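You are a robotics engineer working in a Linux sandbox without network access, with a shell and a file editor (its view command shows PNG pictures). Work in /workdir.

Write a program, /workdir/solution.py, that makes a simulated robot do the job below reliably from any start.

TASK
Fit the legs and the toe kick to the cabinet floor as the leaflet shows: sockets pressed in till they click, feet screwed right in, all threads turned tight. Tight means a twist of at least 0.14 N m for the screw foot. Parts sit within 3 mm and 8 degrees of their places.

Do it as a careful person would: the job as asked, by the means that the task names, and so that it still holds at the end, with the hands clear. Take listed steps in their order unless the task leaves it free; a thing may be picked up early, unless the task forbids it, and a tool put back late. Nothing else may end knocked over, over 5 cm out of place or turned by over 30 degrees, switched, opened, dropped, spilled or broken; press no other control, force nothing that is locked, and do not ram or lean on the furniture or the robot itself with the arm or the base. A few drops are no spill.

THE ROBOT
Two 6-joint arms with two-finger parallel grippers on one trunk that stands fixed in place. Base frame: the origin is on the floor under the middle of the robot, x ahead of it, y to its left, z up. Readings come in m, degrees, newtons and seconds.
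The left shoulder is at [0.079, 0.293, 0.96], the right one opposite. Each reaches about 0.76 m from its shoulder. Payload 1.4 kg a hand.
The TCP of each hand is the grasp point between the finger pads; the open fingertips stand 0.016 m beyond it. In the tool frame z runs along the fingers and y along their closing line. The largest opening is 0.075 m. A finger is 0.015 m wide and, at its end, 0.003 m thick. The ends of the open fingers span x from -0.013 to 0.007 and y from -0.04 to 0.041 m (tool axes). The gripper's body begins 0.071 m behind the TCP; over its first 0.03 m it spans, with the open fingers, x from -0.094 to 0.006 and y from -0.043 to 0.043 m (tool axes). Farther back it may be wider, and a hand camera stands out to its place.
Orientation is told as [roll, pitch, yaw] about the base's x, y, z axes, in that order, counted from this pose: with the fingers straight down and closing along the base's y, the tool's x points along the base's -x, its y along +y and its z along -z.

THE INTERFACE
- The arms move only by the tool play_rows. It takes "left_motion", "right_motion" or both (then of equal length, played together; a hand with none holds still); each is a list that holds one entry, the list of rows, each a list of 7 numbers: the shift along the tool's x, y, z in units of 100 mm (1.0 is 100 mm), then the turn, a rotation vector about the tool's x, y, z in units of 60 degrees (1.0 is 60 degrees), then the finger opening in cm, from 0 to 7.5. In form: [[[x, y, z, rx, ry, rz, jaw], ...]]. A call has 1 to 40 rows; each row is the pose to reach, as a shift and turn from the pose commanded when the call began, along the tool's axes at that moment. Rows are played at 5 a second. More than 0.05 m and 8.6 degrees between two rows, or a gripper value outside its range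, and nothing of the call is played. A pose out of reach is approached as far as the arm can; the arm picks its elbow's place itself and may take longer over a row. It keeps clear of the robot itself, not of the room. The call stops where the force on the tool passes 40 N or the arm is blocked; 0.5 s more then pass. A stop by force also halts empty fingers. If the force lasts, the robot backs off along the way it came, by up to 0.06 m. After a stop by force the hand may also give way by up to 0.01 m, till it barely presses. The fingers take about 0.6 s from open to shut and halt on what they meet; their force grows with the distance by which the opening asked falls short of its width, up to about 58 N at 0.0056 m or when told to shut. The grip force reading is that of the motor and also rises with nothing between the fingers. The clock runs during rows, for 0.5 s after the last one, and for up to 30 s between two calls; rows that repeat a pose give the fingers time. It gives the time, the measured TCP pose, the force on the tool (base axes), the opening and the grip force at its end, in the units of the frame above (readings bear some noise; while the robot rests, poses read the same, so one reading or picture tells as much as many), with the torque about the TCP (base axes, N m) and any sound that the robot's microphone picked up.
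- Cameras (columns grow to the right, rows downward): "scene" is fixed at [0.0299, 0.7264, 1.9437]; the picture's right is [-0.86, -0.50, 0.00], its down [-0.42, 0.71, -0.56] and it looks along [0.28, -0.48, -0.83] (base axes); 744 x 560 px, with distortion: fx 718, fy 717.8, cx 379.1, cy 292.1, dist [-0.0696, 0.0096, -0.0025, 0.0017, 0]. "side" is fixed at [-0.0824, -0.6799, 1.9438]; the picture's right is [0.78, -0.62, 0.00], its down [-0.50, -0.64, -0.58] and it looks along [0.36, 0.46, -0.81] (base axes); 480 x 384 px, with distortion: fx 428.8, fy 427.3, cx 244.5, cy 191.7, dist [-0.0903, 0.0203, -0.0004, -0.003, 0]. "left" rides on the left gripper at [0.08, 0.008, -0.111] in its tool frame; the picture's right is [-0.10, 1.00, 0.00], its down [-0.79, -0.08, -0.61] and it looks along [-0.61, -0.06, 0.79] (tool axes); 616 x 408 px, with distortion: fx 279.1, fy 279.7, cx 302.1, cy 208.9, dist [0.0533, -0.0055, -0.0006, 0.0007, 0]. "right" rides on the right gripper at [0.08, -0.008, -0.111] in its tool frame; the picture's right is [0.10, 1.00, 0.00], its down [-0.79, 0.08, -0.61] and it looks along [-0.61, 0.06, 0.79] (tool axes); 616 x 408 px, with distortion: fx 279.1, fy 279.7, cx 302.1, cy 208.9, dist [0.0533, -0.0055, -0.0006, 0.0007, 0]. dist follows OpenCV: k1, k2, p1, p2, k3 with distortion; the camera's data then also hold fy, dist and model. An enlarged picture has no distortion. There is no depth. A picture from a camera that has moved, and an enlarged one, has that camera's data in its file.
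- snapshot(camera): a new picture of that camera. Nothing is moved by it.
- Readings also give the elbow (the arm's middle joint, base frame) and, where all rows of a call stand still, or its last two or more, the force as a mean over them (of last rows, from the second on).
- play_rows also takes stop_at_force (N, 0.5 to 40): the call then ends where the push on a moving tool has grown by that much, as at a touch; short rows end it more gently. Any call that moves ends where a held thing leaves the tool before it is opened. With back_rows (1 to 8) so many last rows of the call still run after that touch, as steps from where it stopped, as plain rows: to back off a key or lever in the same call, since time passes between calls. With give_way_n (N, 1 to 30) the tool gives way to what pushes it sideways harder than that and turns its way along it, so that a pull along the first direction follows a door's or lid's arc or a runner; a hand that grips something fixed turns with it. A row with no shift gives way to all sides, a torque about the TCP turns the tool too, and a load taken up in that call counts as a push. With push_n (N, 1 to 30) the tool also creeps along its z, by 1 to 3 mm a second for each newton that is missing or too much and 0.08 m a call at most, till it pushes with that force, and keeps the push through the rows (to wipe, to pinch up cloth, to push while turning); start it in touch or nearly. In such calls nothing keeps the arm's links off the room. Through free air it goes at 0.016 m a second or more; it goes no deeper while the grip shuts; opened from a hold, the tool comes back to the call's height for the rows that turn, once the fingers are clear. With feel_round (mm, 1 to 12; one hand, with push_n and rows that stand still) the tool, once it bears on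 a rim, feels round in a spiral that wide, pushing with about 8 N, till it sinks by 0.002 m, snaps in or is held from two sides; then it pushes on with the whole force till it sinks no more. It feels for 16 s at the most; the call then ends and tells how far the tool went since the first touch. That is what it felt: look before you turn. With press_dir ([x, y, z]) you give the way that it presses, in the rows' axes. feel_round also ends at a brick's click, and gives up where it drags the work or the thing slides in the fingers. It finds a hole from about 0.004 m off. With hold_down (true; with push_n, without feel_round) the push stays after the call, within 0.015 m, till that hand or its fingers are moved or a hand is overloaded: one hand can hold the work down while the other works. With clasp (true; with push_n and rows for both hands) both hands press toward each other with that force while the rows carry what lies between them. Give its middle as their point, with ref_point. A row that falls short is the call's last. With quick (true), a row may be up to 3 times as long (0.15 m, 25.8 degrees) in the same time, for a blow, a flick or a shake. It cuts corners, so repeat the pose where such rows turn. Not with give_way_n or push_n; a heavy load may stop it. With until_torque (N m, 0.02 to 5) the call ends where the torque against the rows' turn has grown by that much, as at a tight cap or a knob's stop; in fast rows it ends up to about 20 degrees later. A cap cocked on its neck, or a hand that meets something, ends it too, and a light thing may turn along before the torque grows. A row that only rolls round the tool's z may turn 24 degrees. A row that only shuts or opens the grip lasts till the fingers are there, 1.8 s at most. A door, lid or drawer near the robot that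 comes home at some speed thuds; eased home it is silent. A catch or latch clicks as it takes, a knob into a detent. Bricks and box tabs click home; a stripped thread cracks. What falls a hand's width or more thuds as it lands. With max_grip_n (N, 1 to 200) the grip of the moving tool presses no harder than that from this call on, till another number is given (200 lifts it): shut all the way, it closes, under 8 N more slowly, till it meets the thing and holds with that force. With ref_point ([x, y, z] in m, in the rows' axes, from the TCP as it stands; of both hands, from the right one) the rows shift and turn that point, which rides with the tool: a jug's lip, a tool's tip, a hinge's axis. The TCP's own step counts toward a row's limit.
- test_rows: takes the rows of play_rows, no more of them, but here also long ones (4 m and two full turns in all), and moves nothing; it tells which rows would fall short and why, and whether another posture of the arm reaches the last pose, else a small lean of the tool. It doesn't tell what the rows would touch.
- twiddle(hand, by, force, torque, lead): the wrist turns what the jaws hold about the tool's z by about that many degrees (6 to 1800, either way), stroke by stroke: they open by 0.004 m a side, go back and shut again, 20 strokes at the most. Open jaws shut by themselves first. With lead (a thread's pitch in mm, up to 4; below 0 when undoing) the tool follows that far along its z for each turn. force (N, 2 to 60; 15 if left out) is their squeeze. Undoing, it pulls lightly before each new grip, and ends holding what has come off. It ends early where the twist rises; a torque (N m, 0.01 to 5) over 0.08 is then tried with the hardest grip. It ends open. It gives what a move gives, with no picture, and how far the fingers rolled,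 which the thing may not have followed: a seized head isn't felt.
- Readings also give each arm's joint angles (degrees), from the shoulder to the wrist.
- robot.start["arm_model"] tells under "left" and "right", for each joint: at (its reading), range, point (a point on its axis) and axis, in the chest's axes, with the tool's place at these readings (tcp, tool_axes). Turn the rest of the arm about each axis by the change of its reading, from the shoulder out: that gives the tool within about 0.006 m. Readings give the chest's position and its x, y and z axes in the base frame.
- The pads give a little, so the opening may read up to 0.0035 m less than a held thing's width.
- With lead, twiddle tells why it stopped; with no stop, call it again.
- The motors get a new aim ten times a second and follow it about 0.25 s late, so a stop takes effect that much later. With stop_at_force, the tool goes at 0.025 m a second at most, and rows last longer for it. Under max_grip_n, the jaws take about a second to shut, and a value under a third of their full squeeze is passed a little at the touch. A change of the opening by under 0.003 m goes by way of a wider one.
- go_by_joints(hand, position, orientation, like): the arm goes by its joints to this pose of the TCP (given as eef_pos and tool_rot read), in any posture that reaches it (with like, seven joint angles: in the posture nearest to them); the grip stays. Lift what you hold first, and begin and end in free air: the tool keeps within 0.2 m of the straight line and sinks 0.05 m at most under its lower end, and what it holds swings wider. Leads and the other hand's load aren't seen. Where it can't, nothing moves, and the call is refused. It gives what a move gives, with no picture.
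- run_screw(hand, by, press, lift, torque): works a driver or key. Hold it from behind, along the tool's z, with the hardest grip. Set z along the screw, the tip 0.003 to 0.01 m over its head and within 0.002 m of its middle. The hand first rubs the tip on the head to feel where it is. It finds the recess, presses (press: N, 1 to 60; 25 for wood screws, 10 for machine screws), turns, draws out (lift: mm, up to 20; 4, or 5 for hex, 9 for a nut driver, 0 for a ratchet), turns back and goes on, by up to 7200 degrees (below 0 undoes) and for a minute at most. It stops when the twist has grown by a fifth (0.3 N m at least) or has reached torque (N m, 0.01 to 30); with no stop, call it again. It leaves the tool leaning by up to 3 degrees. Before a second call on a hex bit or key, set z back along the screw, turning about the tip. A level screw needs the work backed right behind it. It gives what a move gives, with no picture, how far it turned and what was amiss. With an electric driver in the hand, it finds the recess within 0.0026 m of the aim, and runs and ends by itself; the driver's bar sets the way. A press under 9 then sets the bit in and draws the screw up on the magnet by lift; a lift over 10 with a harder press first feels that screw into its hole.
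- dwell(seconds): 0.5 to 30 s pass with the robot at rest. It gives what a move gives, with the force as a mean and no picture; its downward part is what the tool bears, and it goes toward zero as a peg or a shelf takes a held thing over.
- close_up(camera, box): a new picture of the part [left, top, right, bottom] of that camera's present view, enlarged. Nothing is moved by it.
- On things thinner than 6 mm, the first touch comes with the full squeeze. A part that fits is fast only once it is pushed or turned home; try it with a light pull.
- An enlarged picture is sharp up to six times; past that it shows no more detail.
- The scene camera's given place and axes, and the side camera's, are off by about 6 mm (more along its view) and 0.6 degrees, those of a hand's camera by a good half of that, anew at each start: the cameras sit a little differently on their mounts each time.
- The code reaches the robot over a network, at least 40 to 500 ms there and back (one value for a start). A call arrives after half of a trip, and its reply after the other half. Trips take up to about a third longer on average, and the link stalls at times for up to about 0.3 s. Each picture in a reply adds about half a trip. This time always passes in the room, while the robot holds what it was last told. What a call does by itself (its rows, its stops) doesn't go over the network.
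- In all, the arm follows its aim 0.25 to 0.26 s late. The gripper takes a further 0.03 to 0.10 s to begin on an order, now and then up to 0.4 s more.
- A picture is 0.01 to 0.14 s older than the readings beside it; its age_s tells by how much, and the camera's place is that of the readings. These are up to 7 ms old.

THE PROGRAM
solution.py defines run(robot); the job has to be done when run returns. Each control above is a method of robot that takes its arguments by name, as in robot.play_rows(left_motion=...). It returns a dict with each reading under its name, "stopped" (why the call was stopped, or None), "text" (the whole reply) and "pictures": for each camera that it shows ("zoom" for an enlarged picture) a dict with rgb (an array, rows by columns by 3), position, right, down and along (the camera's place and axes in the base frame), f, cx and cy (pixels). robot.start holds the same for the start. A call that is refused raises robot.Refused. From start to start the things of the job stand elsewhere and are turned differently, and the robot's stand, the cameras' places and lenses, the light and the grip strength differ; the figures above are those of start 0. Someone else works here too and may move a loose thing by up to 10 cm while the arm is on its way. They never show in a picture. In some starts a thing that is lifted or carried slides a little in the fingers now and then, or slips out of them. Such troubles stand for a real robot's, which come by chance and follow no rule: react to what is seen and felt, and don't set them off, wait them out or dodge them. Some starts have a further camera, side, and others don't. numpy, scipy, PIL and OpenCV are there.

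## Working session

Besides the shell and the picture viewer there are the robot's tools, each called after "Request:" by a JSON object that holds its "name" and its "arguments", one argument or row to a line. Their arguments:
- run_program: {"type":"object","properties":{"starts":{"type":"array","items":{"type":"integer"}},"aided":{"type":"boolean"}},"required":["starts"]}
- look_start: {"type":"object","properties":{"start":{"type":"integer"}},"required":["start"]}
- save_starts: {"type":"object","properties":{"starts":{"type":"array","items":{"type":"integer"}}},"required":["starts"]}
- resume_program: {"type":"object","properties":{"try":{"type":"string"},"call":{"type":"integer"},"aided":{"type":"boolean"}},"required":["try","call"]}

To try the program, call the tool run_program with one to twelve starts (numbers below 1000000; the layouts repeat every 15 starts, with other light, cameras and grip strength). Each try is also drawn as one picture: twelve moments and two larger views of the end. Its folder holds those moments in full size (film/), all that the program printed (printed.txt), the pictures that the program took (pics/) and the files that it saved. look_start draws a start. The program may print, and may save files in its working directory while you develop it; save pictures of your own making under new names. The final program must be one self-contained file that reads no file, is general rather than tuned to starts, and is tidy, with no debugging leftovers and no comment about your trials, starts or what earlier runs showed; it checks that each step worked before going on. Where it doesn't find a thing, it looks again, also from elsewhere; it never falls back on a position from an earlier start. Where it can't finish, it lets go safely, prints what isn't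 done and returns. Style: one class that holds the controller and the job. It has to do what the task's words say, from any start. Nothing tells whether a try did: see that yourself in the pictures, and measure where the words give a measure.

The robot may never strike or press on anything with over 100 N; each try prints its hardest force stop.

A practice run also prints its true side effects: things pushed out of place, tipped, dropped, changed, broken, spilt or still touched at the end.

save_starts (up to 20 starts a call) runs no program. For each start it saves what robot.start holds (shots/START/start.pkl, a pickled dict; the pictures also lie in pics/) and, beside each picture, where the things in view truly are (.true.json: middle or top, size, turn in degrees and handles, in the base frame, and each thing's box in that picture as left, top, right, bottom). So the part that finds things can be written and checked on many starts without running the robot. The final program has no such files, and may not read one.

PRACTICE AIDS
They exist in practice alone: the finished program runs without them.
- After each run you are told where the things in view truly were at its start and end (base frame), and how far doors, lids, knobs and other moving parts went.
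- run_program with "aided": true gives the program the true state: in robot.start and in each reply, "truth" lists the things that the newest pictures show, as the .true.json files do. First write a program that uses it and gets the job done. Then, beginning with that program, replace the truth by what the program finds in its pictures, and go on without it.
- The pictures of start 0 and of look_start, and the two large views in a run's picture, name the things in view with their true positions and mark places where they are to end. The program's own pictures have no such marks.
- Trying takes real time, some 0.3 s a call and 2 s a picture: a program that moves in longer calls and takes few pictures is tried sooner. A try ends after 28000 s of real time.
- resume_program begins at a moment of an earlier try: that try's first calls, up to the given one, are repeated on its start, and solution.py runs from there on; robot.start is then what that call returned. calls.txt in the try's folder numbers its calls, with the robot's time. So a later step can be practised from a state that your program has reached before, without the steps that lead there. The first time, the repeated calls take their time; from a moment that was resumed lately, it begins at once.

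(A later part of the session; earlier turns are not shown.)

```bash
cd /workdir; cat src/m_job.py
```

```text
    # ------------------------------------------------------------------------------------------------ the legs

    def advance(self, name):
        """Brings one part of a kind to its leg, or does what has to come before that."""
        legs = LEGS[self.open_legs(name)]
        strays = [thing for thing in self.loose if thing.kind.name in LEG_PARTS
                  and np.linalg.norm(legs - middle_of(thing)[:2], axis=1).min() < 70 * MM]
        parts = strays[:1] or self.things(name)
        if not parts:
            self.doubts = []
            raise RuntimeError(f"no {name} is to be seen")
        fitting = parts[0].kind.name == name
        grasp = self.plan(parts, fitting) or self.make_way(parts, legs, fitting)
        arm = grasp and self.fetch(grasp)
        if arm:
            self.deliver(arm, grasp.prospects)

    def nip_for(self, parts, without=(), only_far=True):
        """The best way to draw one of some parts nearer, or None; as a rule only of those that no hand can grasp."""
        if only_far:
            parts = [part for part in parts if np.isinf(grasp_table(self.arms, part.kind, part.pose, self.bodies(part, *without)).min())]
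        nips_found = [best_nip(self.arms, part, self.bodies(part, *without)) for part in parts]
        return min(filter(None, nips_found), key=lambda nip: nip.cost, default=None)

    def make_way(self, parts, legs, fitting):
        """Where none of some parts can be brought to its place: draws one nearer, or stands the toe kick elsewhere, or
        gives the grasp with which to take another part out of the way."""
        places = np.vstack([[middle_of(part) for part in parts], np.c_[legs, [FLOOR_TOP] * len(legs)]])
        others = [thing for thing in self.loose if thing.kind.name != "holder" and all(thing is not part for part in parts)
                  and apart(thing.pose, KICK_READY) > 20 * MM]
        others = sorted(others, key=lambda thing: distances(places, [(thing.kind.shape, thing.pose)], 0.3).min())[:4]
        nip = self.nip_for(parts)
        options = [(nip.cost, None)] if nip else []
        for group in [[other] for other in others] + [others] * (len(others) > 1):
            way = self.plan(parts, fitting, group) or self.nip_for(parts, group)
            options += [(way.cost + 50 * len(group) ** 2 * (len(group) > 1) + STAGING * (1 + 2 * other.kind.large), other)
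                        for other in group if way]
        for _, other in sorted(options, key=lambda option: option[0]):
            if other is None:
                return self.draw_nearer(nip)
            if other.kind.large:
                return self.stand_kick(other)
            grasp = self.plan([other], False, reserved=[(middle_of(part), 0.17) for part in parts])
            if grasp:
                return grasp
        nip = self.nip_for(parts, only_far=False)
        if nip:
            return self.draw_nearer(nip)
        for part in parts:
            self.doubts.append(middle_of(part))
            self.forget(part)
        raise RuntimeError(f"no {parts[0].kind.name} can be brought to its place")

    def deliver(self, arm, prospects):
        """Fits the part in the hand where it can go straight to a leg; else sets it down."""
        kind = arm.load.kind
        for _ in range(2):
            cost, goal = self.best_place(arm, prospects.goals, prospects.goal_costs, kind.entry - kind.seat + HOVER)
            cost += blindness(inverse(arm.load.grip))
            if np.isinf(cost) or cost > self.best_place(arm, prospects.rests, prospects.rest_costs, RISE)[0] + 4:
                break
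            leg = int(np.linalg.norm(LEGS - goal[:2, 3], axis=1).argmin())
            entry = self.take_aim(arm, leg, shift(z=kind.entry - kind.seat) @ goal)
            if entry is not None and self.feel_in(arm, entry):
                return self.leave_on_leg(arm, leg)
            self.move(arm, shift(z=kind.entry + HOVER - self.load_pose(arm)[2, 3]) @ true_pose(arm, arm.aim), 0.4)
        self.set_down(arm, prospects)

    def take_aim(self, arm, leg, entry):
        """Brings a part over its leg and sees both in one picture. Gives the pose in which it should enter, or None
        if it has slid in the fingers so far that the hand can't bring it there."""
        kind = arm.load.kind
        support = self.fitted.get(({"tube": "socket", "clip": "tube", "foot": "tube"}.get(kind.name), leg))
        shape, pose = (support.kind.shape, support.pose) if support else (LEG_HOLES, shift(*LEGS[leg]))
        self.travel(arm, self.load_joints(arm, shift(z=HOVER) @ entry))
        view = self.regard_load(arm, carry(pose, shape.corners))
        spread = np.r_[np.array([2.5, 2.5, 0.2]) * MM, np.array([1, 1, 0] if kind.entry > 0.1 else [0.1, 0.1, 0.5]) * DEG + 1e-4]
        fit = fit_shape([view], shape, pose, spread, [(kind.shape, self.load_pose(arm)), *self.screens(support)])
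        if fit and fit.score < FOUND:
            self.forget(support)
            raise RuntimeError("the leg isn't where it was seen")
        if fit:
            entry = shift(*(carry(fit.pose, [(0, 0, kind.entry - pose[2, 3])])[0] - entry[:3, 3])[:2]) @ entry
        cost = pose_costs(arm, (shift(z=kind.seat - kind.entry) @ entry @ inverse(arm.load.grip))[None], arm.load.width,
                          self.bodies(), kind.entry - kind.seat, 25 * DEG)
        self.trim(arm)
        return entry if np.isfinite(cost[0]) else None

    def tap(self, arm, pose, force):
        """Lowers the load onto a pose and bears on it lightly. Tells where it got to from there."""
        path = np.array([self.load_joints(arm, shift(z=height * MM) @ pose) for height in (10, 10, 7, 4, 1.5, -2, -5)])
        stopped = self.play(arm, path[:4])
        self.trim(arm, 0.6)
        stopped = stopped or self.play(arm, path[4:] + np.outer((0, 0.5, 1), self.leaning(arm, -UP * force, pose[:3, 3])))
        if not self.holds(arm) or (stopped and "reach" not in stopped):
            raise RuntimeError(f"the {arm.load.kind.name} was stopped over its leg: {stopped}")
        return self.load_pose(arm)[:3, 3] - pose[:3, 3]

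    def feel_in(self, arm, entry):
        """Taps wherever the opening most likely is, until the part sinks in and goes home. Tells whether it did.

        A foot sinks in so little that the height of the rim is felt first, by a tap well beside the opening.
        """
        kind, sight = arm.load.kind, entry[:3, 3] - self.camera_pose(arm.name)[:3, 3]
        doubt = (np.eye(2) + 0.7 * np.outer(sight[:2], sight[:2]) / sight[2] ** 2) * MM ** 2
        offsets = np.moveaxis(np.mgrid[-32:33, -32:33], 0, -1) * 0.25 * MM
        squares = (offsets @ np.linalg.inv(doubt) * offsets).sum(-1)
        belief, heights, drift = np.exp(-squares / 2) + 0.03 * np.exp(-squares / 12), [], np.zeros(2)
        for number in range(15):
            aim = offsets.reshape(-1, 2)[ndimage.gaussian_filter(belief, 3.2).argmax()]
            rim = np.clip(np.median(heights) + 1 * MM, -2 * MM, 4 * MM) if heights else 0.0
            known = np.median([-0.7 * MM, *heights])
            if kind.name == "foot":
                aim = aim if number else 5.5 * MM * unit(self.pose(arm)[:2, 1])
                known = np.median(heights) if number else -2.5 * MM
            reached = self.tap(arm, shift(*aim - drift, rim) @ entry, 5 if kind.name == "socket" else 3) + (*aim - drift, rim)
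            if reached[2] < known - kind.dip and (kind.name == "foot" or self.push_home(arm, shift(*reached[:2]) @ entry)):
                return True
            heights.append(reached[2])
            drift = np.clip(drift + 0.4 * (reached[:2] - aim), -3 * MM, 3 * MM)
            belief *= 1 - 0.9 / (1 + np.exp((np.linalg.norm(offsets - reached[:2], axis=-1) - 1 * MM) / (0.2 * MM)))
        return False

    def push_home(self, arm, entry):
        """Presses a socket in until it clicks, or slides another part down as far as it goes. Tells whether it got there."""
        kind = arm.load.kind
        if kind.name == "socket":
            self.clicked = False
            for force in (8, 14, 19, 24, 29, 33):
                stopped = self.bear(arm, shift(z=-6 * MM) @ entry, force)
                if self.clicked or stopped or (force > 12 and self.load_pose(arm)[2, 3] > kind.entry - 2 * MM):
                    break
            return self.clicked or self.load_pose(arm)[2, 3] < kind.seat + 1 * MM
        seat = shift(z=kind.seat - kind.entry) @ entry
        if kind.name == "clip":
            seat = level(*(self.fitted["tube", int(np.linalg.norm(LEGS - seat[:2, 3], axis=1).argmin())].pose[:2, 3] + seat[:2, 3]) / 2, kind.seat)
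        for force, turn in ((3, 0), (4, 4), (4, -4), (6, 8), (6, -8), (9, 0)):
            height = np.inf
            while self.load_pose(arm)[2, 3] < height - 3 * MM:
                height = self.load_pose(arm)[2, 3]
                share = (kind.entry - max(height - (6 if turn else 12) * MM, kind.seat - 2 * MM)) / (kind.entry - kind.seat)
                self.bear(arm, blend(entry, seat, share) @ spin(2, turn * DEG), force)
                if self.load_pose(arm)[2, 3] < kind.seat + 2.5 * MM:
                    return True
        return False

    def leave_on_leg(self, arm, leg):
        """Lets go of a part on its leg, a clip with its tab turned exactly to the front, and checks how it sits."""
        kind = arm.load.kind
        for _ in range(3 * (kind.name == "clip")):
            self.play(arm, arm.joints[None])
            self.regard_load(arm)
            here = self.load_pose(arm)
            if abs(heading(here)) < 0.8 * DEG:
                break
            self.play(arm, self.load_joints(arm, here @ spin(2, -heading(here)))[None])
        part = SimpleNamespace(kind=kind, pose=level(*self.load_pose(arm)[:2, 3], kind.seat, heading(self.load_pose(arm))))
        self.release(arm, kind.entry - kind.seat + HOVER)
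        view = self.photo(arm.name, carry(part.pose, kind.shape.corners), 0.3)
        fit = fit_shape([view], kind.shape, part.pose, np.r_[np.array([1.5, 1.5, 3]) * MM, np.array([1, 1, 3]) * DEG], self.screens())
        if not fit or fit.score < FOUND:
            raise RuntimeError(f"the {kind.name} isn't seen on its leg")
        part.pose = fit.pose
        if kind.name == "clip":
            self.park(arm)
            seen = self.see_clip(part)
            part.pose = seen if abs(heading(seen)) > 3 * CLIP_SLACK else part.pose
        self.note_on_leg(part, leg, 5 * MM)

    def see_clip(self, clip):
        """The pose of a clip on its leg as the fixed cameras show it; as it was if they don't."""
        views = [self.photo(name, carry(clip.pose, CLIP.corners), 0.5) for name in self.stands]
        fit = fit_shape(views, CLIP, clip.pose, np.r_[1 * MM, 1 * MM, 0.1 * MM, 1e-3, 1e-3, 3 * DEG], self.screens(clip))
        return fit.pose if fit and fit.score > FOUND else clip.pose

    def screw_arc(self, foot):
        """The arm that can turn a foot farthest in one stroke, its grasp, the middle and the angle of the stroke, and
        the turn at which the hand comes and goes."""
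        kind, choices = foot.kind, []
        for arm, pitch in itertools.product(self.arms, np.arange(0, 56, 5) * DEG):
            grasp = grasp_poses(kind.grip * UP, 0, pitch, BACKS[0] * np.sin(pitch))
            base = carry(arm.stand, [arm.links.base])[0]
            yaws = np.arctan2(*(foot.pose[:2, 3] - base[:2])[::-1]) + np.arange(115, -116, -5) * DEG
            poses = rigid(about(2, yaws), (*foot.pose[:2, 3], FOOT_HOME)) @ grasp
            turning, leaving = (np.isfinite(pose_costs(arm, poses, OPEN, self.bodies(foot), height - FOOT_HOME, margin=(6 * MM, room)))
                                for height, room in ((kind.seat, 5 * DEG), (OVER_FOOT, 2 * DEG)))
            for run in ndimage.find_objects(ndimage.label(turning)[0]):
                stroke, middle = min(np.ptp(yaws[run]), np.pi), yaws[run].mean()
                merit = stroke * (1 - 0.6 * pitch) - 2 * (len(arm.sightings) < 5)
                if stroke > 17 * DEG and leaving[run].any():
                    choices.append(SimpleNamespace(arm=arm, grasp=grasp, middle=middle, stroke=stroke, merit=merit,
                                                   door=min(middle - yaws[run][leaving[run]], key=abs)))
        if not choices:
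            raise RuntimeError("no hand can turn the foot")
        return max(choices, key=lambda choice: choice.merit)

    def arc_joints(self, arc, turns, heights):
        """Joint angles for the hand at a foot, turned clockwise from the middle of its stroke, with the foot at some heights."""
        places = np.r_[arc.axis, 0] + np.multiply.outer(heights, UP)
        return joints_for(arc.arm, rigid(about(2, arc.middle - np.asarray(turns)), places) @ arc.grasp)[0]

    def screw(self, leg):
        """Screws a foot in with a light grip by as much as the pictures show to be left, then tightens it with a hard one."""
        foot = self.fitted["foot", leg]
        arc = self.screw_arc(foot)
        arm, arc.axis, arc.arm.gap, tight, stalled = arc.arm, foot.pose[:2, 3], OPEN, False, False
        self.travel(arm, self.arc_joints(arc, arc.door, OVER_FOOT))
        for _ in range(10):
            height = self.see_foot(arm, foot)
            if not hasattr(foot, "home"):
                foot.home = np.clip(height - foot.kind.seat, -3 * MM, 3 * MM) + FOOT_HOME
            left = (height - foot.home) / THREAD_PITCH * 2 * np.pi
            if tight and height < foot.home + 2.5 * MM:
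                return self.tight.add(leg)
            arc.axis = (foot.pose[:2, 3] + LEGS[leg]) / 2
            self.trim(arm)
            self.follow(arm, self.arc_joints(arc, arc.door, height + np.array([20, 8, 0]) * MM))
            self.trim(arm, 0.5)
            if left > 50 * DEG and not tight and not stalled:
                height, stalled = self.spin_foot(arc, height, left)
            else:
                tight, stalled = self.tighten(arc, height), False
                foot.home -= 0.6 * MM * (not tight)
            self.follow(arm, self.arc_joints(arc, arc.door, np.linspace(height, OVER_FOOT, 4)))
        raise RuntimeError("the foot doesn't come right in and tight")

    def see_foot(self, arm, foot):
        """Measures a foot on its tube, and tells the height of its lower end."""
        view = self.photo(arm.name, carry(foot.pose, FOOT.corners), 0.5)
        spread = np.r_[np.array([3, 3, 3]) * MM, 1.5 * DEG, 1.5 * DEG, 1e-4]
        fits = [fit_shape([view], FOOT, level(*foot.pose[:2, 3], z), spread, self.screens(foot), 2)
                for z in np.linspace(FOOT_HOME, foot.kind.seat, 3)]
        fit = best_of(fits)
        if not fit or fit.score < FOUND:
            self.forget(foot)
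            raise RuntimeError("the foot isn't seen on its tube")
        foot.pose = level(*carry(fit.pose, [foot.kind.grip * UP])[0, :2], fit.pose[2, 3])
        return fit.pose[2, 3]

    def swing(self, arc, start, end, heights):
        """Turns the hand about the foot's axis."""
        count = 2 + int(abs(end - start) / (14 * DEG))
        self.follow(arc.arm, self.arc_joints(arc, np.linspace(start, end, count), np.linspace(*heights, count)), quick=True)

    def grip_foot(self, arm, force):
        self.set_gap(arm, 0, max_grip_n=force)
        if abs(self.width(arm) - KINDS["foot"].width) > 5 * MM:
            raise RuntimeError("the fingers didn't close on the foot")

    def open_hand(self, arm):
        self.play(arm, arm.joints[None])
        self.set_gap(arm, OPEN)

    def spin_foot(self, arc, height, angle):
        """Turns a foot in by an angle, stroke by stroke, with a grip that slips at the stop. Tells how high it
        should be then, and whether it has met the stop."""
        strokes = int(np.ceil(angle / arc.stroke))
        arm, half, now = arc.arm, angle / strokes / 2, arc.door
        for _ in range(strokes):
            self.swing(arc, now, -half, (height, height))
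            self.grip_foot(arm, 14)
            lower = height - THREAD_PITCH * half / np.pi
            self.swing(arc, -half, half, (height - 1 * MM, lower - 1 * MM))
            now, height, stalled = half, lower, self.reading[f"{arm.name}_torque"][2] > 0.2
            self.open_hand(arm)
            if stalled:
                break
        self.swing(arc, now, arc.door, (height, height))
        return height, stalled

    def tighten(self, arc, height):
        """Twists a foot with the hardest grip, a little farther each time. Tells whether it stood the twist."""
        arm, tight = arc.arm, False
        turns = np.arange(-1, 1, 3 * DEG / min(arc.stroke / 2, 35 * DEG)) * min(arc.stroke / 2, 35 * DEG)
        self.swing(arc, arc.door, turns[0], (height, height))
        self.grip_foot(arm, 200)
        for turn in turns[1:]:
            self.follow(arm, self.arc_joints(arc, [turn], height - 1 * MM))
            tight = self.reading[f"{arm.name}_torque"][2] > TIGHT
            if tight:
                break
        self.open_hand(arm)
        self.swing(arc, turn, arc.door, (height, height))
        return tight
```

```bash
cd /workdir; cat src/l_handle.py src/k_survey.py
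```

```text
    # -------------------------------------------------------------------------------------- taking and leaving

    def prospects(self, kind, tilted, fitting, without, reserved):
        """Where a part in the hand may go, with the cost from there on; and the cost onward from each grasp.

        It goes to an open leg if it is for fitting now, or to a free spot from which it is taken anew.
        """
        bodies, alike = self.bodies(*without), like_turns(kind)
        goals = np.array([level(*LEGS[leg], kind.seat) for leg in self.open_legs(kind.name)])
        goal_costs = 6.0 * (goals[:, 0, 3] < 0)
        direct = np.min([folded(kind, grasp_table(self.arms, kind, goal, bodies, kind.entry - kind.seat + HOVER)) + cost
                         for goal, cost in zip(goals, goal_costs)], 0) + blindness(grasps(kind.name)[0][0])
        reserved = [*reserved, *((leg, 85 * MM) for leg in LEGS), *(((KICK_READY[0, 3], y), 60 * MM) for y in (-0.04, 0.04))]
        rests, tables, risks = [], [], []
        for number, spot in enumerate(staging_spots(self.bodies(), self.grounds(), reserved)):
            for tilt in kind.tilts[:2 if tilted and number < 7 else 1]:
                for yaw in YAWS[::2] if tilt else YAWS[:1]:
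                    rest = level(*spot, yaw) @ resting(kind, tilt)
                    if distances(carry(shift(z=12 * MM) @ rest, kind.shape.corners), bodies).min() > 10 * MM:
                        table = grasp_table(self.arms, kind, rest, bodies)
                        for turn in range(1 if tilt and kind.name == "socket" else direct.shape[1]):
                            rests.append(rest @ spin(2, YAWS[turn]))
                            tables.append(folded(kind, np.roll(table, -turn, 1)))
                            risks.append(6.0 * (kind.name == "tube" and not tilt))
        if not rests:
            raise RuntimeError("there is no free spot on the bench")
        held, rest_costs = staging_costs(direct, np.array(tables), np.array(risks))
        if not fitting:
            goal_costs, rest_costs = goal_costs + np.inf, np.minimum(rest_costs, 10 * STAGING)
            held = (np.array(tables) + rest_costs[:, None, None, None, None]).min(0)
        goals, rests = ((np.array(poses)[:, None] @ alike).reshape(-1, 4, 4) for poses in (goals, rests))
        return SimpleNamespace(held=np.tile(held, (1, len(alike), 1, 1)), goals=goals, rests=rests,
                               goal_costs=np.repeat(goal_costs, len(alike)), rest_costs=np.repeat(rest_costs, len(alike)))

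    def rise_for(self, thing):
        """How far a thing has to be lifted to be free."""
        on_leg = np.linalg.norm(LEGS - thing.pose[:2, 3], axis=1).min() < 10 * MM
        return max(RISE, (thing.kind.entry + HOVER - thing.pose[2, 3]) * on_leg)

    def best_grasp(self, thing, prospects, without=(), near=None):
        """The best way to take a part; where an arm is given as near, one that differs little from how that stands."""
        kind, bodies = thing.kind, self.bodies(thing, *without)
        poses = grasps(kind.name)[0]
        table = grasp_table(self.arms, kind, thing.pose, bodies, self.rise_for(thing)) + prospects.held
        table += self.random.uniform(0, min(self.setbacks, 4), table.shape[:3] + (1,))
        for number, arm in enumerate(self.arms):
            if arm is near:
                table[number] += 1.5 * (3 - np.einsum("ij,...ij", self.pose(arm)[:3, :3], (thing.pose @ poses)[..., :3, :3])) * 4
            elif near or self.parked(arm):
                table[number] += 5 if near else 1
        best = np.unravel_index(table.argmin(), table.shape)
        return SimpleNamespace(cost=table[best], arm=self.arms[best[0]], pose=poses[best[1:]], thing=thing, prospects=prospects)

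    def plan(self, parts, fitting, without=(), reserved=()):
        """The best grasp of any of these parts of one kind, or None."""
        tilted = any(lean(part.pose) > 30 * DEG for part in parts)
        prospects = self.prospects(parts[0].kind, tilted, fitting, [*without, *parts[:len(parts) == 1]], reserved)
        best = min((self.best_grasp(part, prospects, without) for part in parts), key=lambda grasp: grasp.cost)
        return best if np.isfinite(best.cost) else None

    def look_closely(self, arm, thing):
        """Measures a resting thing anew with the camera of the hand that is over it."""
        corners = carry(thing.pose, thing.kind.shape.corners)
        fit = self.refit([self.photo(arm.name, corners, 0.3)], thing, 4 * MM)
        if not fit or fit.score < LIKELY:
            fit = best_of((fit, self.refit([self.photo(arm.name, corners, 1.0)], thing, 10 * MM)))
        if not fit or fit.score < FOUND:
            self.doubts.append(middle_of(thing))
            self.forget(thing)
            raise RuntimeError(f"the {thing.kind.name} isn't where it was seen")
        thing.pose = fit.pose

    def go_over(self, grasp):
        grasp.arm.gap = min(grasp.thing.kind.width + SPARE, OPEN)
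        self.travel(grasp.arm, joints_for(grasp.arm, shift(z=self.rise_for(grasp.thing)) @ grasp.thing.pose @ grasp.pose)[0])

    def fetch(self, grasp):
        """Goes to a part, looks at it, and takes it with the grasp that then seems best. Gives the arm, or None
        if the part turns out to lie so that no grasp serves."""
        thing = grasp.thing
        for _ in range(3):
            self.go_over(grasp)
            arm = grasp.arm
            self.look_closely(arm, thing)
            grasp = self.best_grasp(thing, grasp.prospects, near=arm)
            if np.isinf(grasp.cost):
                return None
            if grasp.arm is arm and np.linalg.norm(to_twist(inverse(self.pose(arm)) @ thing.pose @ grasp.pose)[3:]) < 25 * DEG:
                break
        self.go_over(grasp)
        self.close_on(grasp.arm, thing, thing.pose @ grasp.pose)
        self.move(grasp.arm, shift(z=self.rise_for(thing)) @ thing.pose @ grasp.pose, 0.4)
        self.regard_load(grasp.arm)
        return grasp.arm

    def draw_nearer(self, nip):
        """Draws a part that no grasp reaches towards the arm, by the fingertips."""
        arm, part, how = nip.arm, nip.part, nips(nip.part.kind.name)
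        arm.gap, place = how.gap, middle_of(part)
        self.travel(arm, joints_for(arm, shift(z=NIP_RISE) @ nip.hand @ how.back)[0])
        self.look_closely(arm, part)
        hand = rigid(place=middle_of(part) - place) @ nip.hand
        for pose in (shift(z=0.0 if how.gap else 12 * MM) @ hand @ how.back, hand):
            self.trim(arm, 0.7)
            self.move(arm, pose, 0.15)
        self.settle(arm, 1 * MM)
        self.forget(part)
        self.surveyed = False
        self.set_gap(arm, 0, max_grip_n=10)
        for share in (0.1, 0.3, 0.6, 1):
            end = rigid(place=share * nip.way + how.lift * UP) @ hand
            self.move(arm, end, 0.15)
            self.trim(arm, 0.6)
        self.set_gap(arm, how.gap)
        end = end @ how.back if how.gap else rigid(place=14 * MM * UP - 22 * MM * unit(nip.way)) @ end
        self.move(arm, end, 0.15)
        self.move(arm, shift(z=RISE) @ end, 0.3)

    def close_on(self, arm, thing, hand):
        """Brings the open hand down to a pose at a thing, and grips the thing; a little higher if the first grip is amiss."""
        gap = arm.gap
        self.trim(arm)
        self.move(arm, shift(z=0.7 * RISE) @ hand)
        self.trim(arm, 0.7)
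        for higher in (0, 3 * MM):
            self.move(arm, shift(z=higher) @ hand, 0.35)
            if self.settle(arm, 1.5 * MM) > (12 if thing.kind.large else 7) * MM:
                raise RuntimeError(f"the hand didn't get down to the {thing.kind.name}")
            self.set_gap(arm, 0, max_grip_n=200)
            self.forget(thing)
            if -4.5 * MM < self.width(arm) - thing.kind.width < 2.5 * MM:
                grip = inverse(self.pose(arm)) @ thing.pose
                arm.load = SimpleNamespace(kind=thing.kind, grip=grip, width=self.width(arm), origin=thing.pose)
                return
            self.set_gap(arm, gap)
        raise RuntimeError(f"the fingers didn't close on the {thing.kind.name}")

    def holds(self, arm):
        return arm.load is not None and abs(self.width(arm) - arm.load.width) < 6 * MM

    def regard_load(self, arm, also=np.zeros((0, 3))):
        """Measures how a part sits in the hand, in a picture that also shows some points. Gives that picture."""
        load = arm.load
        if not self.holds(arm):
            raise RuntimeError(f"the {load.kind.name} has left the hand")
        view = self.photo(arm.name, np.vstack([carry(self.load_pose(arm), load.kind.shape.corners), also]))
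        best = None
        for scale in (1, 3):
            fit = fit_shape([view], load.kind.shape, self.load_pose(arm), held_spread(load, scale), self.screens(), 3 * scale)
            best = fit if fit and (not best or fit.score > best.score) else best
            if best and best.score > SURE:
                break
        if best and best.score < FOUND:
            raise RuntimeError(f"the {load.kind.name} isn't seen in the hand")
        if best:
            load.grip = inverse(self.pose(arm)) @ best.pose
        return view

    def load_joints(self, arm, pose):
        """Joint angles that bring the load to a pose."""
        return joints_for(arm, pose @ inverse(arm.load.grip))[0]

    def bear(self, arm, pose, force):
        """Aims the load at a pose and bears down on it with a force."""
        order = self.load_joints(arm, pose) + self.leaning(arm, -UP * force, pose[:3, 3])
        stopped = self.play(arm, np.array([(arm.aim + order) / 2, order, order]))
        if not self.holds(arm):
            raise RuntimeError(f"the {arm.load.kind.name} has left the hand")
        return stopped

    def release(self, arm, rise):
        """Eases off, opens the fingers and rises."""
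        self.play(arm, arm.joints[None])
        hand, arm.load = true_pose(arm, arm.aim), None
        self.set_gap(arm, self.width(arm) + SPARE + 2 * MM)
        self.move(arm, shift(z=rise) @ hand, 0.5)

    def best_place(self, arm, poses, costs, rise):
        """The cost and the pose of the best of some places for the load."""
        usable = np.isfinite(costs)
        costs = costs[usable] + pose_costs(arm, poses[usable] @ inverse(arm.load.grip), arm.load.width + SPARE, self.bodies(), rise, 25 * DEG)
        return (costs.min(), poses[usable][costs.argmin()]) if len(costs) else (np.inf, None)

    def set_down(self, arm, prospects):
        """Sets the load down on the best free spot, or else where it came from."""
        cost, rest = self.best_place(arm, prospects.rests, np.minimum(prospects.rest_costs, 10 * STAGING), RISE)
        rest, kind = rest if np.isfinite(cost) else arm.load.origin, arm.load.kind
        self.travel(arm, self.load_joints(arm, shift(z=RISE) @ rest))
        self.regard_load(arm)
        self.trim(arm)
        self.move(arm, shift(z=8 * MM) @ rest @ inverse(arm.load.grip), 0.4)
        self.trim(arm, 0.7)
        self.move(arm, shift(z=-1 * MM) @ rest @ inverse(arm.load.grip), 0.06)
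        self.bear(arm, shift(z=-3 * MM) @ rest, 2)
        thing = SimpleNamespace(kind=kind, pose=shift(*(self.load_pose(arm) - rest)[:2, 3]) @ rest)
        self.loose.append(thing)
        self.release(arm, RISE)
        self.look_closely(arm, thing)

    # ---------------------------------------------------------------------------------- what is on the bench

    def things(self, name):
        return [thing for thing in self.loose if thing.kind.name == name]

    def known(self):
        return [*self.loose, *self.fitted.values()]

    def missing(self, name):
        return KINDS[name].count - sum(thing.kind.name == name for thing in self.known())

    def open_legs(self, name):
        return [leg for leg in (FRONT_LEGS if name == "clip" else range(len(LEGS))) if (name, leg) not in self.fitted]

    def screens(self, *without):
        return [(thing.kind.shape, thing.pose) for thing in self.known() if all(thing is not other for other in without)]

    def bodies(self, *without):
        return [*self.fixtures.values(), (FLOOR, np.eye(4)), *self.screens(*without)]

    def grounds(self):
        return [(FLOOR, np.eye(4)), *((HOLDER, holder.pose) for holder in self.things("holder"))]

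    def forget(self, thing):
        self.loose = [other for other in self.loose if other is not thing]
        self.fitted = {key: other for key, other in self.fitted.items() if other is not thing}

    def find_leaflet(self):
        views = [self.photo(name, carry(shift(0.3), TILE), 0) for name in self.stands]
        fit = search_views(views, KINDS["leaflet"], (0.2, 0.4, -0.2, 0.2))
        if not fit or fit.score < FOUND - 0.04 * self.setbacks:
            raise RuntimeError("the leaflet wasn't found")
        self.fixtures["leaflet"] = (LEAFLET_ROOM, fit.pose)

    def follow_floor(self):
        """Measures where the floor lies now, and refers everything to that. Tells how far it has moved."""
        views = [self.photo(name, FLOOR.corners, 0.25) for name in self.stands]
        fit = fit_shape(views, FLOOR, np.eye(4), resting_spread(np.eye(4), 4 * MM, 0.1 * MM, 1 * DEG, 0, 0.02 * DEG), self.screens())
        if not fit or fit.score < SURE:
            fit = best_of((fit, search_views(views, KINDS["floor"], (-0.15, 0.15, -0.15, 0.15))))
        if not fit or fit.score < LIKELY:
            return 0.0
        floor = level(*fit.pose[:2, 3], 0, heading(fit.pose))
        self.floor_seen = floor if self.floor_seen is None else self.floor_seen
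        moved = floor @ inverse(self.floor_seen)
        way = np.abs(carry(moved, HOLES) - HOLES).max()
        if way > 1 * MM:
            self.refer_to(moved)
        return way

    def on_floor(self, thing):
        return ground_height(thing.pose[None, :3, 3], self.grounds()[:1])[0] > 0

    def refer_to(self, floor):
        """Refers everything to a new pose of the floor."""
        back = inverse(floor)
        self.stands = {name: back @ pose for name, pose in self.stands.items()}
        self.fixtures = {name: (shape, back @ pose) for name, (shape, pose) in self.fixtures.items()}
        for arm in self.arms:
            arm.stand = back @ arm.stand
        for thing in self.loose:
            thing.pose = thing.pose if self.on_floor(thing) else back @ thing.pose

    def refit(self, views, thing, sideways):
        """The fit of a resting thing near where it is thought to be, or None if too little of that place shows."""
        spread = resting_spread(thing.pose, sideways, 2 * MM, (1.5 if thing.kind.large else 5) * DEG,
                                20 * DEG * (thing.kind.name == "tube"))
        fit = fit_shape(views, thing.kind.shape, thing.pose, spread, [*self.grounds()[:1], *self.screens(thing)])
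        return fit if fit and shows_enough(fit, thing.kind, 0.6) else None

    def rating(self, views, thing):
        """How well the cameras that should see a thing do show it; the better where two of them agree."""
        scores = {}
        for view in views:
            fit = self.refit([view], thing, 2.5 * MM)
            if fit:
                scores[view.name] = max(scores.get(view.name, 0), fit.score)
        return np.mean(list(scores.values())) + 0.07 * (len(scores) - 1) if scores else 0.0

    def wanted(self, thing):
        """Whether a thing that seems to be seen is one that is missing."""
        middle = middle_of(thing)
        doubted = sum(np.linalg.norm(middle - place) < 15 * MM for place in self.doubts) > 1
        return self.missing(thing.kind.name) > 0 and not doubted and not overlaps(thing.kind, middle[None], self.known())[0]

    def accept(self, fits, score):
        for fit in sorted(fits, key=lambda one: -one.score):
            if fit.score > score and self.wanted(fit):
                self.loose.append(SimpleNamespace(kind=fit.kind, pose=fit.pose))

    def spot_things(self, views):
        """Looks in the views for what is missing: the large things first, then upright parts, then fallen ones.

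        Gives the fits that remain in doubt.
        """
        fits = []
        for names, tilts, least, score in ((LARGE_THINGS, slice(1), FOUND, HINT), (LEG_PARTS, slice(1), HINT, SURE),
                                           (LEG_PARTS, slice(1, None), HINT, CERTAIN)):
            for view, name in itertools.product(views, names):
                if self.missing(name) and KINDS[name].tilts[tilts]:
                    for fit in search_view(view, KINDS[name], KINDS[name].tilts[tilts], BENCH_AREA, self.grounds(),
                                           self.known(), 3 + 2 * self.missing(name)):
                        if fit.score > least and self.wanted(fit):
                            fit.score = self.rating(views, fit) if len(views) > 1 else fit.score
                            fits.append(fit)
                            self.accept([fit] * (name in LEG_PARTS), CERTAIN + 0.04)
            self.accept(fits, score)
        return sorted(filter(self.wanted, fits), key=lambda fit: -fit.score)

    def look_over(self, place):
        """A picture of a place on the bench from above, by the hand that gets there best; None if neither does."""
        choices = []
        for arm in self.arms:
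            base = carry(arm.stand, [arm.links.base])[0]
            turn, pitch, height = np.array(list(itertools.product((0, -25, 25), range(-10, 46, 5), (0.19, 0.22, 0.25)))).T
            poses = tool_pose(height[:, None] * UP, np.arctan2(*(place - base[:2])[::-1]) + turn * DEG, pitch * DEG)
            cameras = poses @ arm.mount
            sights = cameras[:, :3, :3] @ (0, -0.3, 1)
            poses[:, :2, 3] += place - (cameras[:, :3, 3] - sights * cameras[:, 2:3, 3] / sights[:, 2:])[:, :2]
            costs = pose_costs(arm, poses, OPEN, self.bodies() + [(BENCH, shift(z=0.1))], 0) + np.abs(pitch) / 10 - height * 15
            choices.append((costs.min(), arm, poses[costs.argmin()]))
        cost, arm, pose = min(choices, key=lambda choice: choice[0])
        if np.isinf(cost):
            return None
        self.travel(arm, joints_for(arm, pose)[0], blind=True)
        return self.photo(arm.name)

    def survey(self):
        """Finds every loose thing anew: in the fixed cameras, then with the hands' cameras what those don't show."""
        for arm in self.arms:
            self.park(arm, blind=True)
            self.renew_order(arm)
        self.follow_floor()
        views = [self.photo(name, carry(shift(y=y), TILE), 0) for y in (0.0, 0.34, -0.34) for name in self.stands]
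        lost = [thing for thing in self.loose if self.rating(views, thing) < (FOUND if thing.kind.large else LIKELY)]
        for thing in lost:
            self.forget(thing)
        self.check_open_legs(views)
        hints, looks = self.spot_things(views), []
        for hint, place in [*((hint, middle_of(hint)[:2]) for hint in lost + hints), *((None, place) for place in LOOKOUTS)]:
            needed = self.wanted(hint) if hint else any(map(self.missing, LARGE_THINGS + LEG_PARTS))
            if needed and all(np.linalg.norm(np.subtract(place, other)) > 60 * MM for other in looks):
                looks.append(place)
                close = list(filter(None, [self.look_over(np.array(place))]))
                self.check_open_legs(close)
                hints += self.spot_things(close)
        self.accept(hints, LIKELY)
        self.accept([hint for hint in hints if hint.kind.large], FOUND)
        for kick in self.things("toe kick"):
            self.see_standing(kick)
            self.fixtures.setdefault("stand", (STAND_SHAPE, level(*kick.pose[:2, 3], STAND_TOP, heading(kick.pose))))

    def check_open_legs(self, views):
        """Finds a part that has come to rest on its leg although it wasn't seen home."""
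        for name in [name for name in LEG_PARTS if self.open_legs(name)][:1]:
            kind = KINDS[name]
            for leg in self.open_legs(name):
                yaws = YAWS if name == "clip" else YAWS[:1]
                spread = np.r_[np.array([1.5, 1.5, 3]) * MM, np.array([1, 1, 4]) * DEG]
                fits = [fit_shape(views, kind.shape, level(*LEGS[leg], kind.seat, yaw), spread, self.screens(), 1) for yaw in yaws]
                fit = best_of(fits)
                if fit and fit.score > LIKELY and self.missing(name):
                    self.note_on_leg(SimpleNamespace(kind=kind, pose=fit.pose), leg, 2.5 * MM)

    def note_on_leg(self, part, leg, slack):
        """Counts a part that was seen on its leg as fitted if it is low enough and turned right, else as loose."""
        kind = part.kind
        turned = kind.name == "clip" and abs(heading(part.pose)) > CLIP_SLACK
        if turned or (part.pose[2, 3] > kind.seat + slack and kind.name != "foot"):
            self.loose.append(part)
        else:
            self.fitted[kind.name, leg] = part
            part.pose = level(*(part.pose[:2, 3] if kind.name != "socket" else LEGS[leg]), kind.seat, heading(part.pose))
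```

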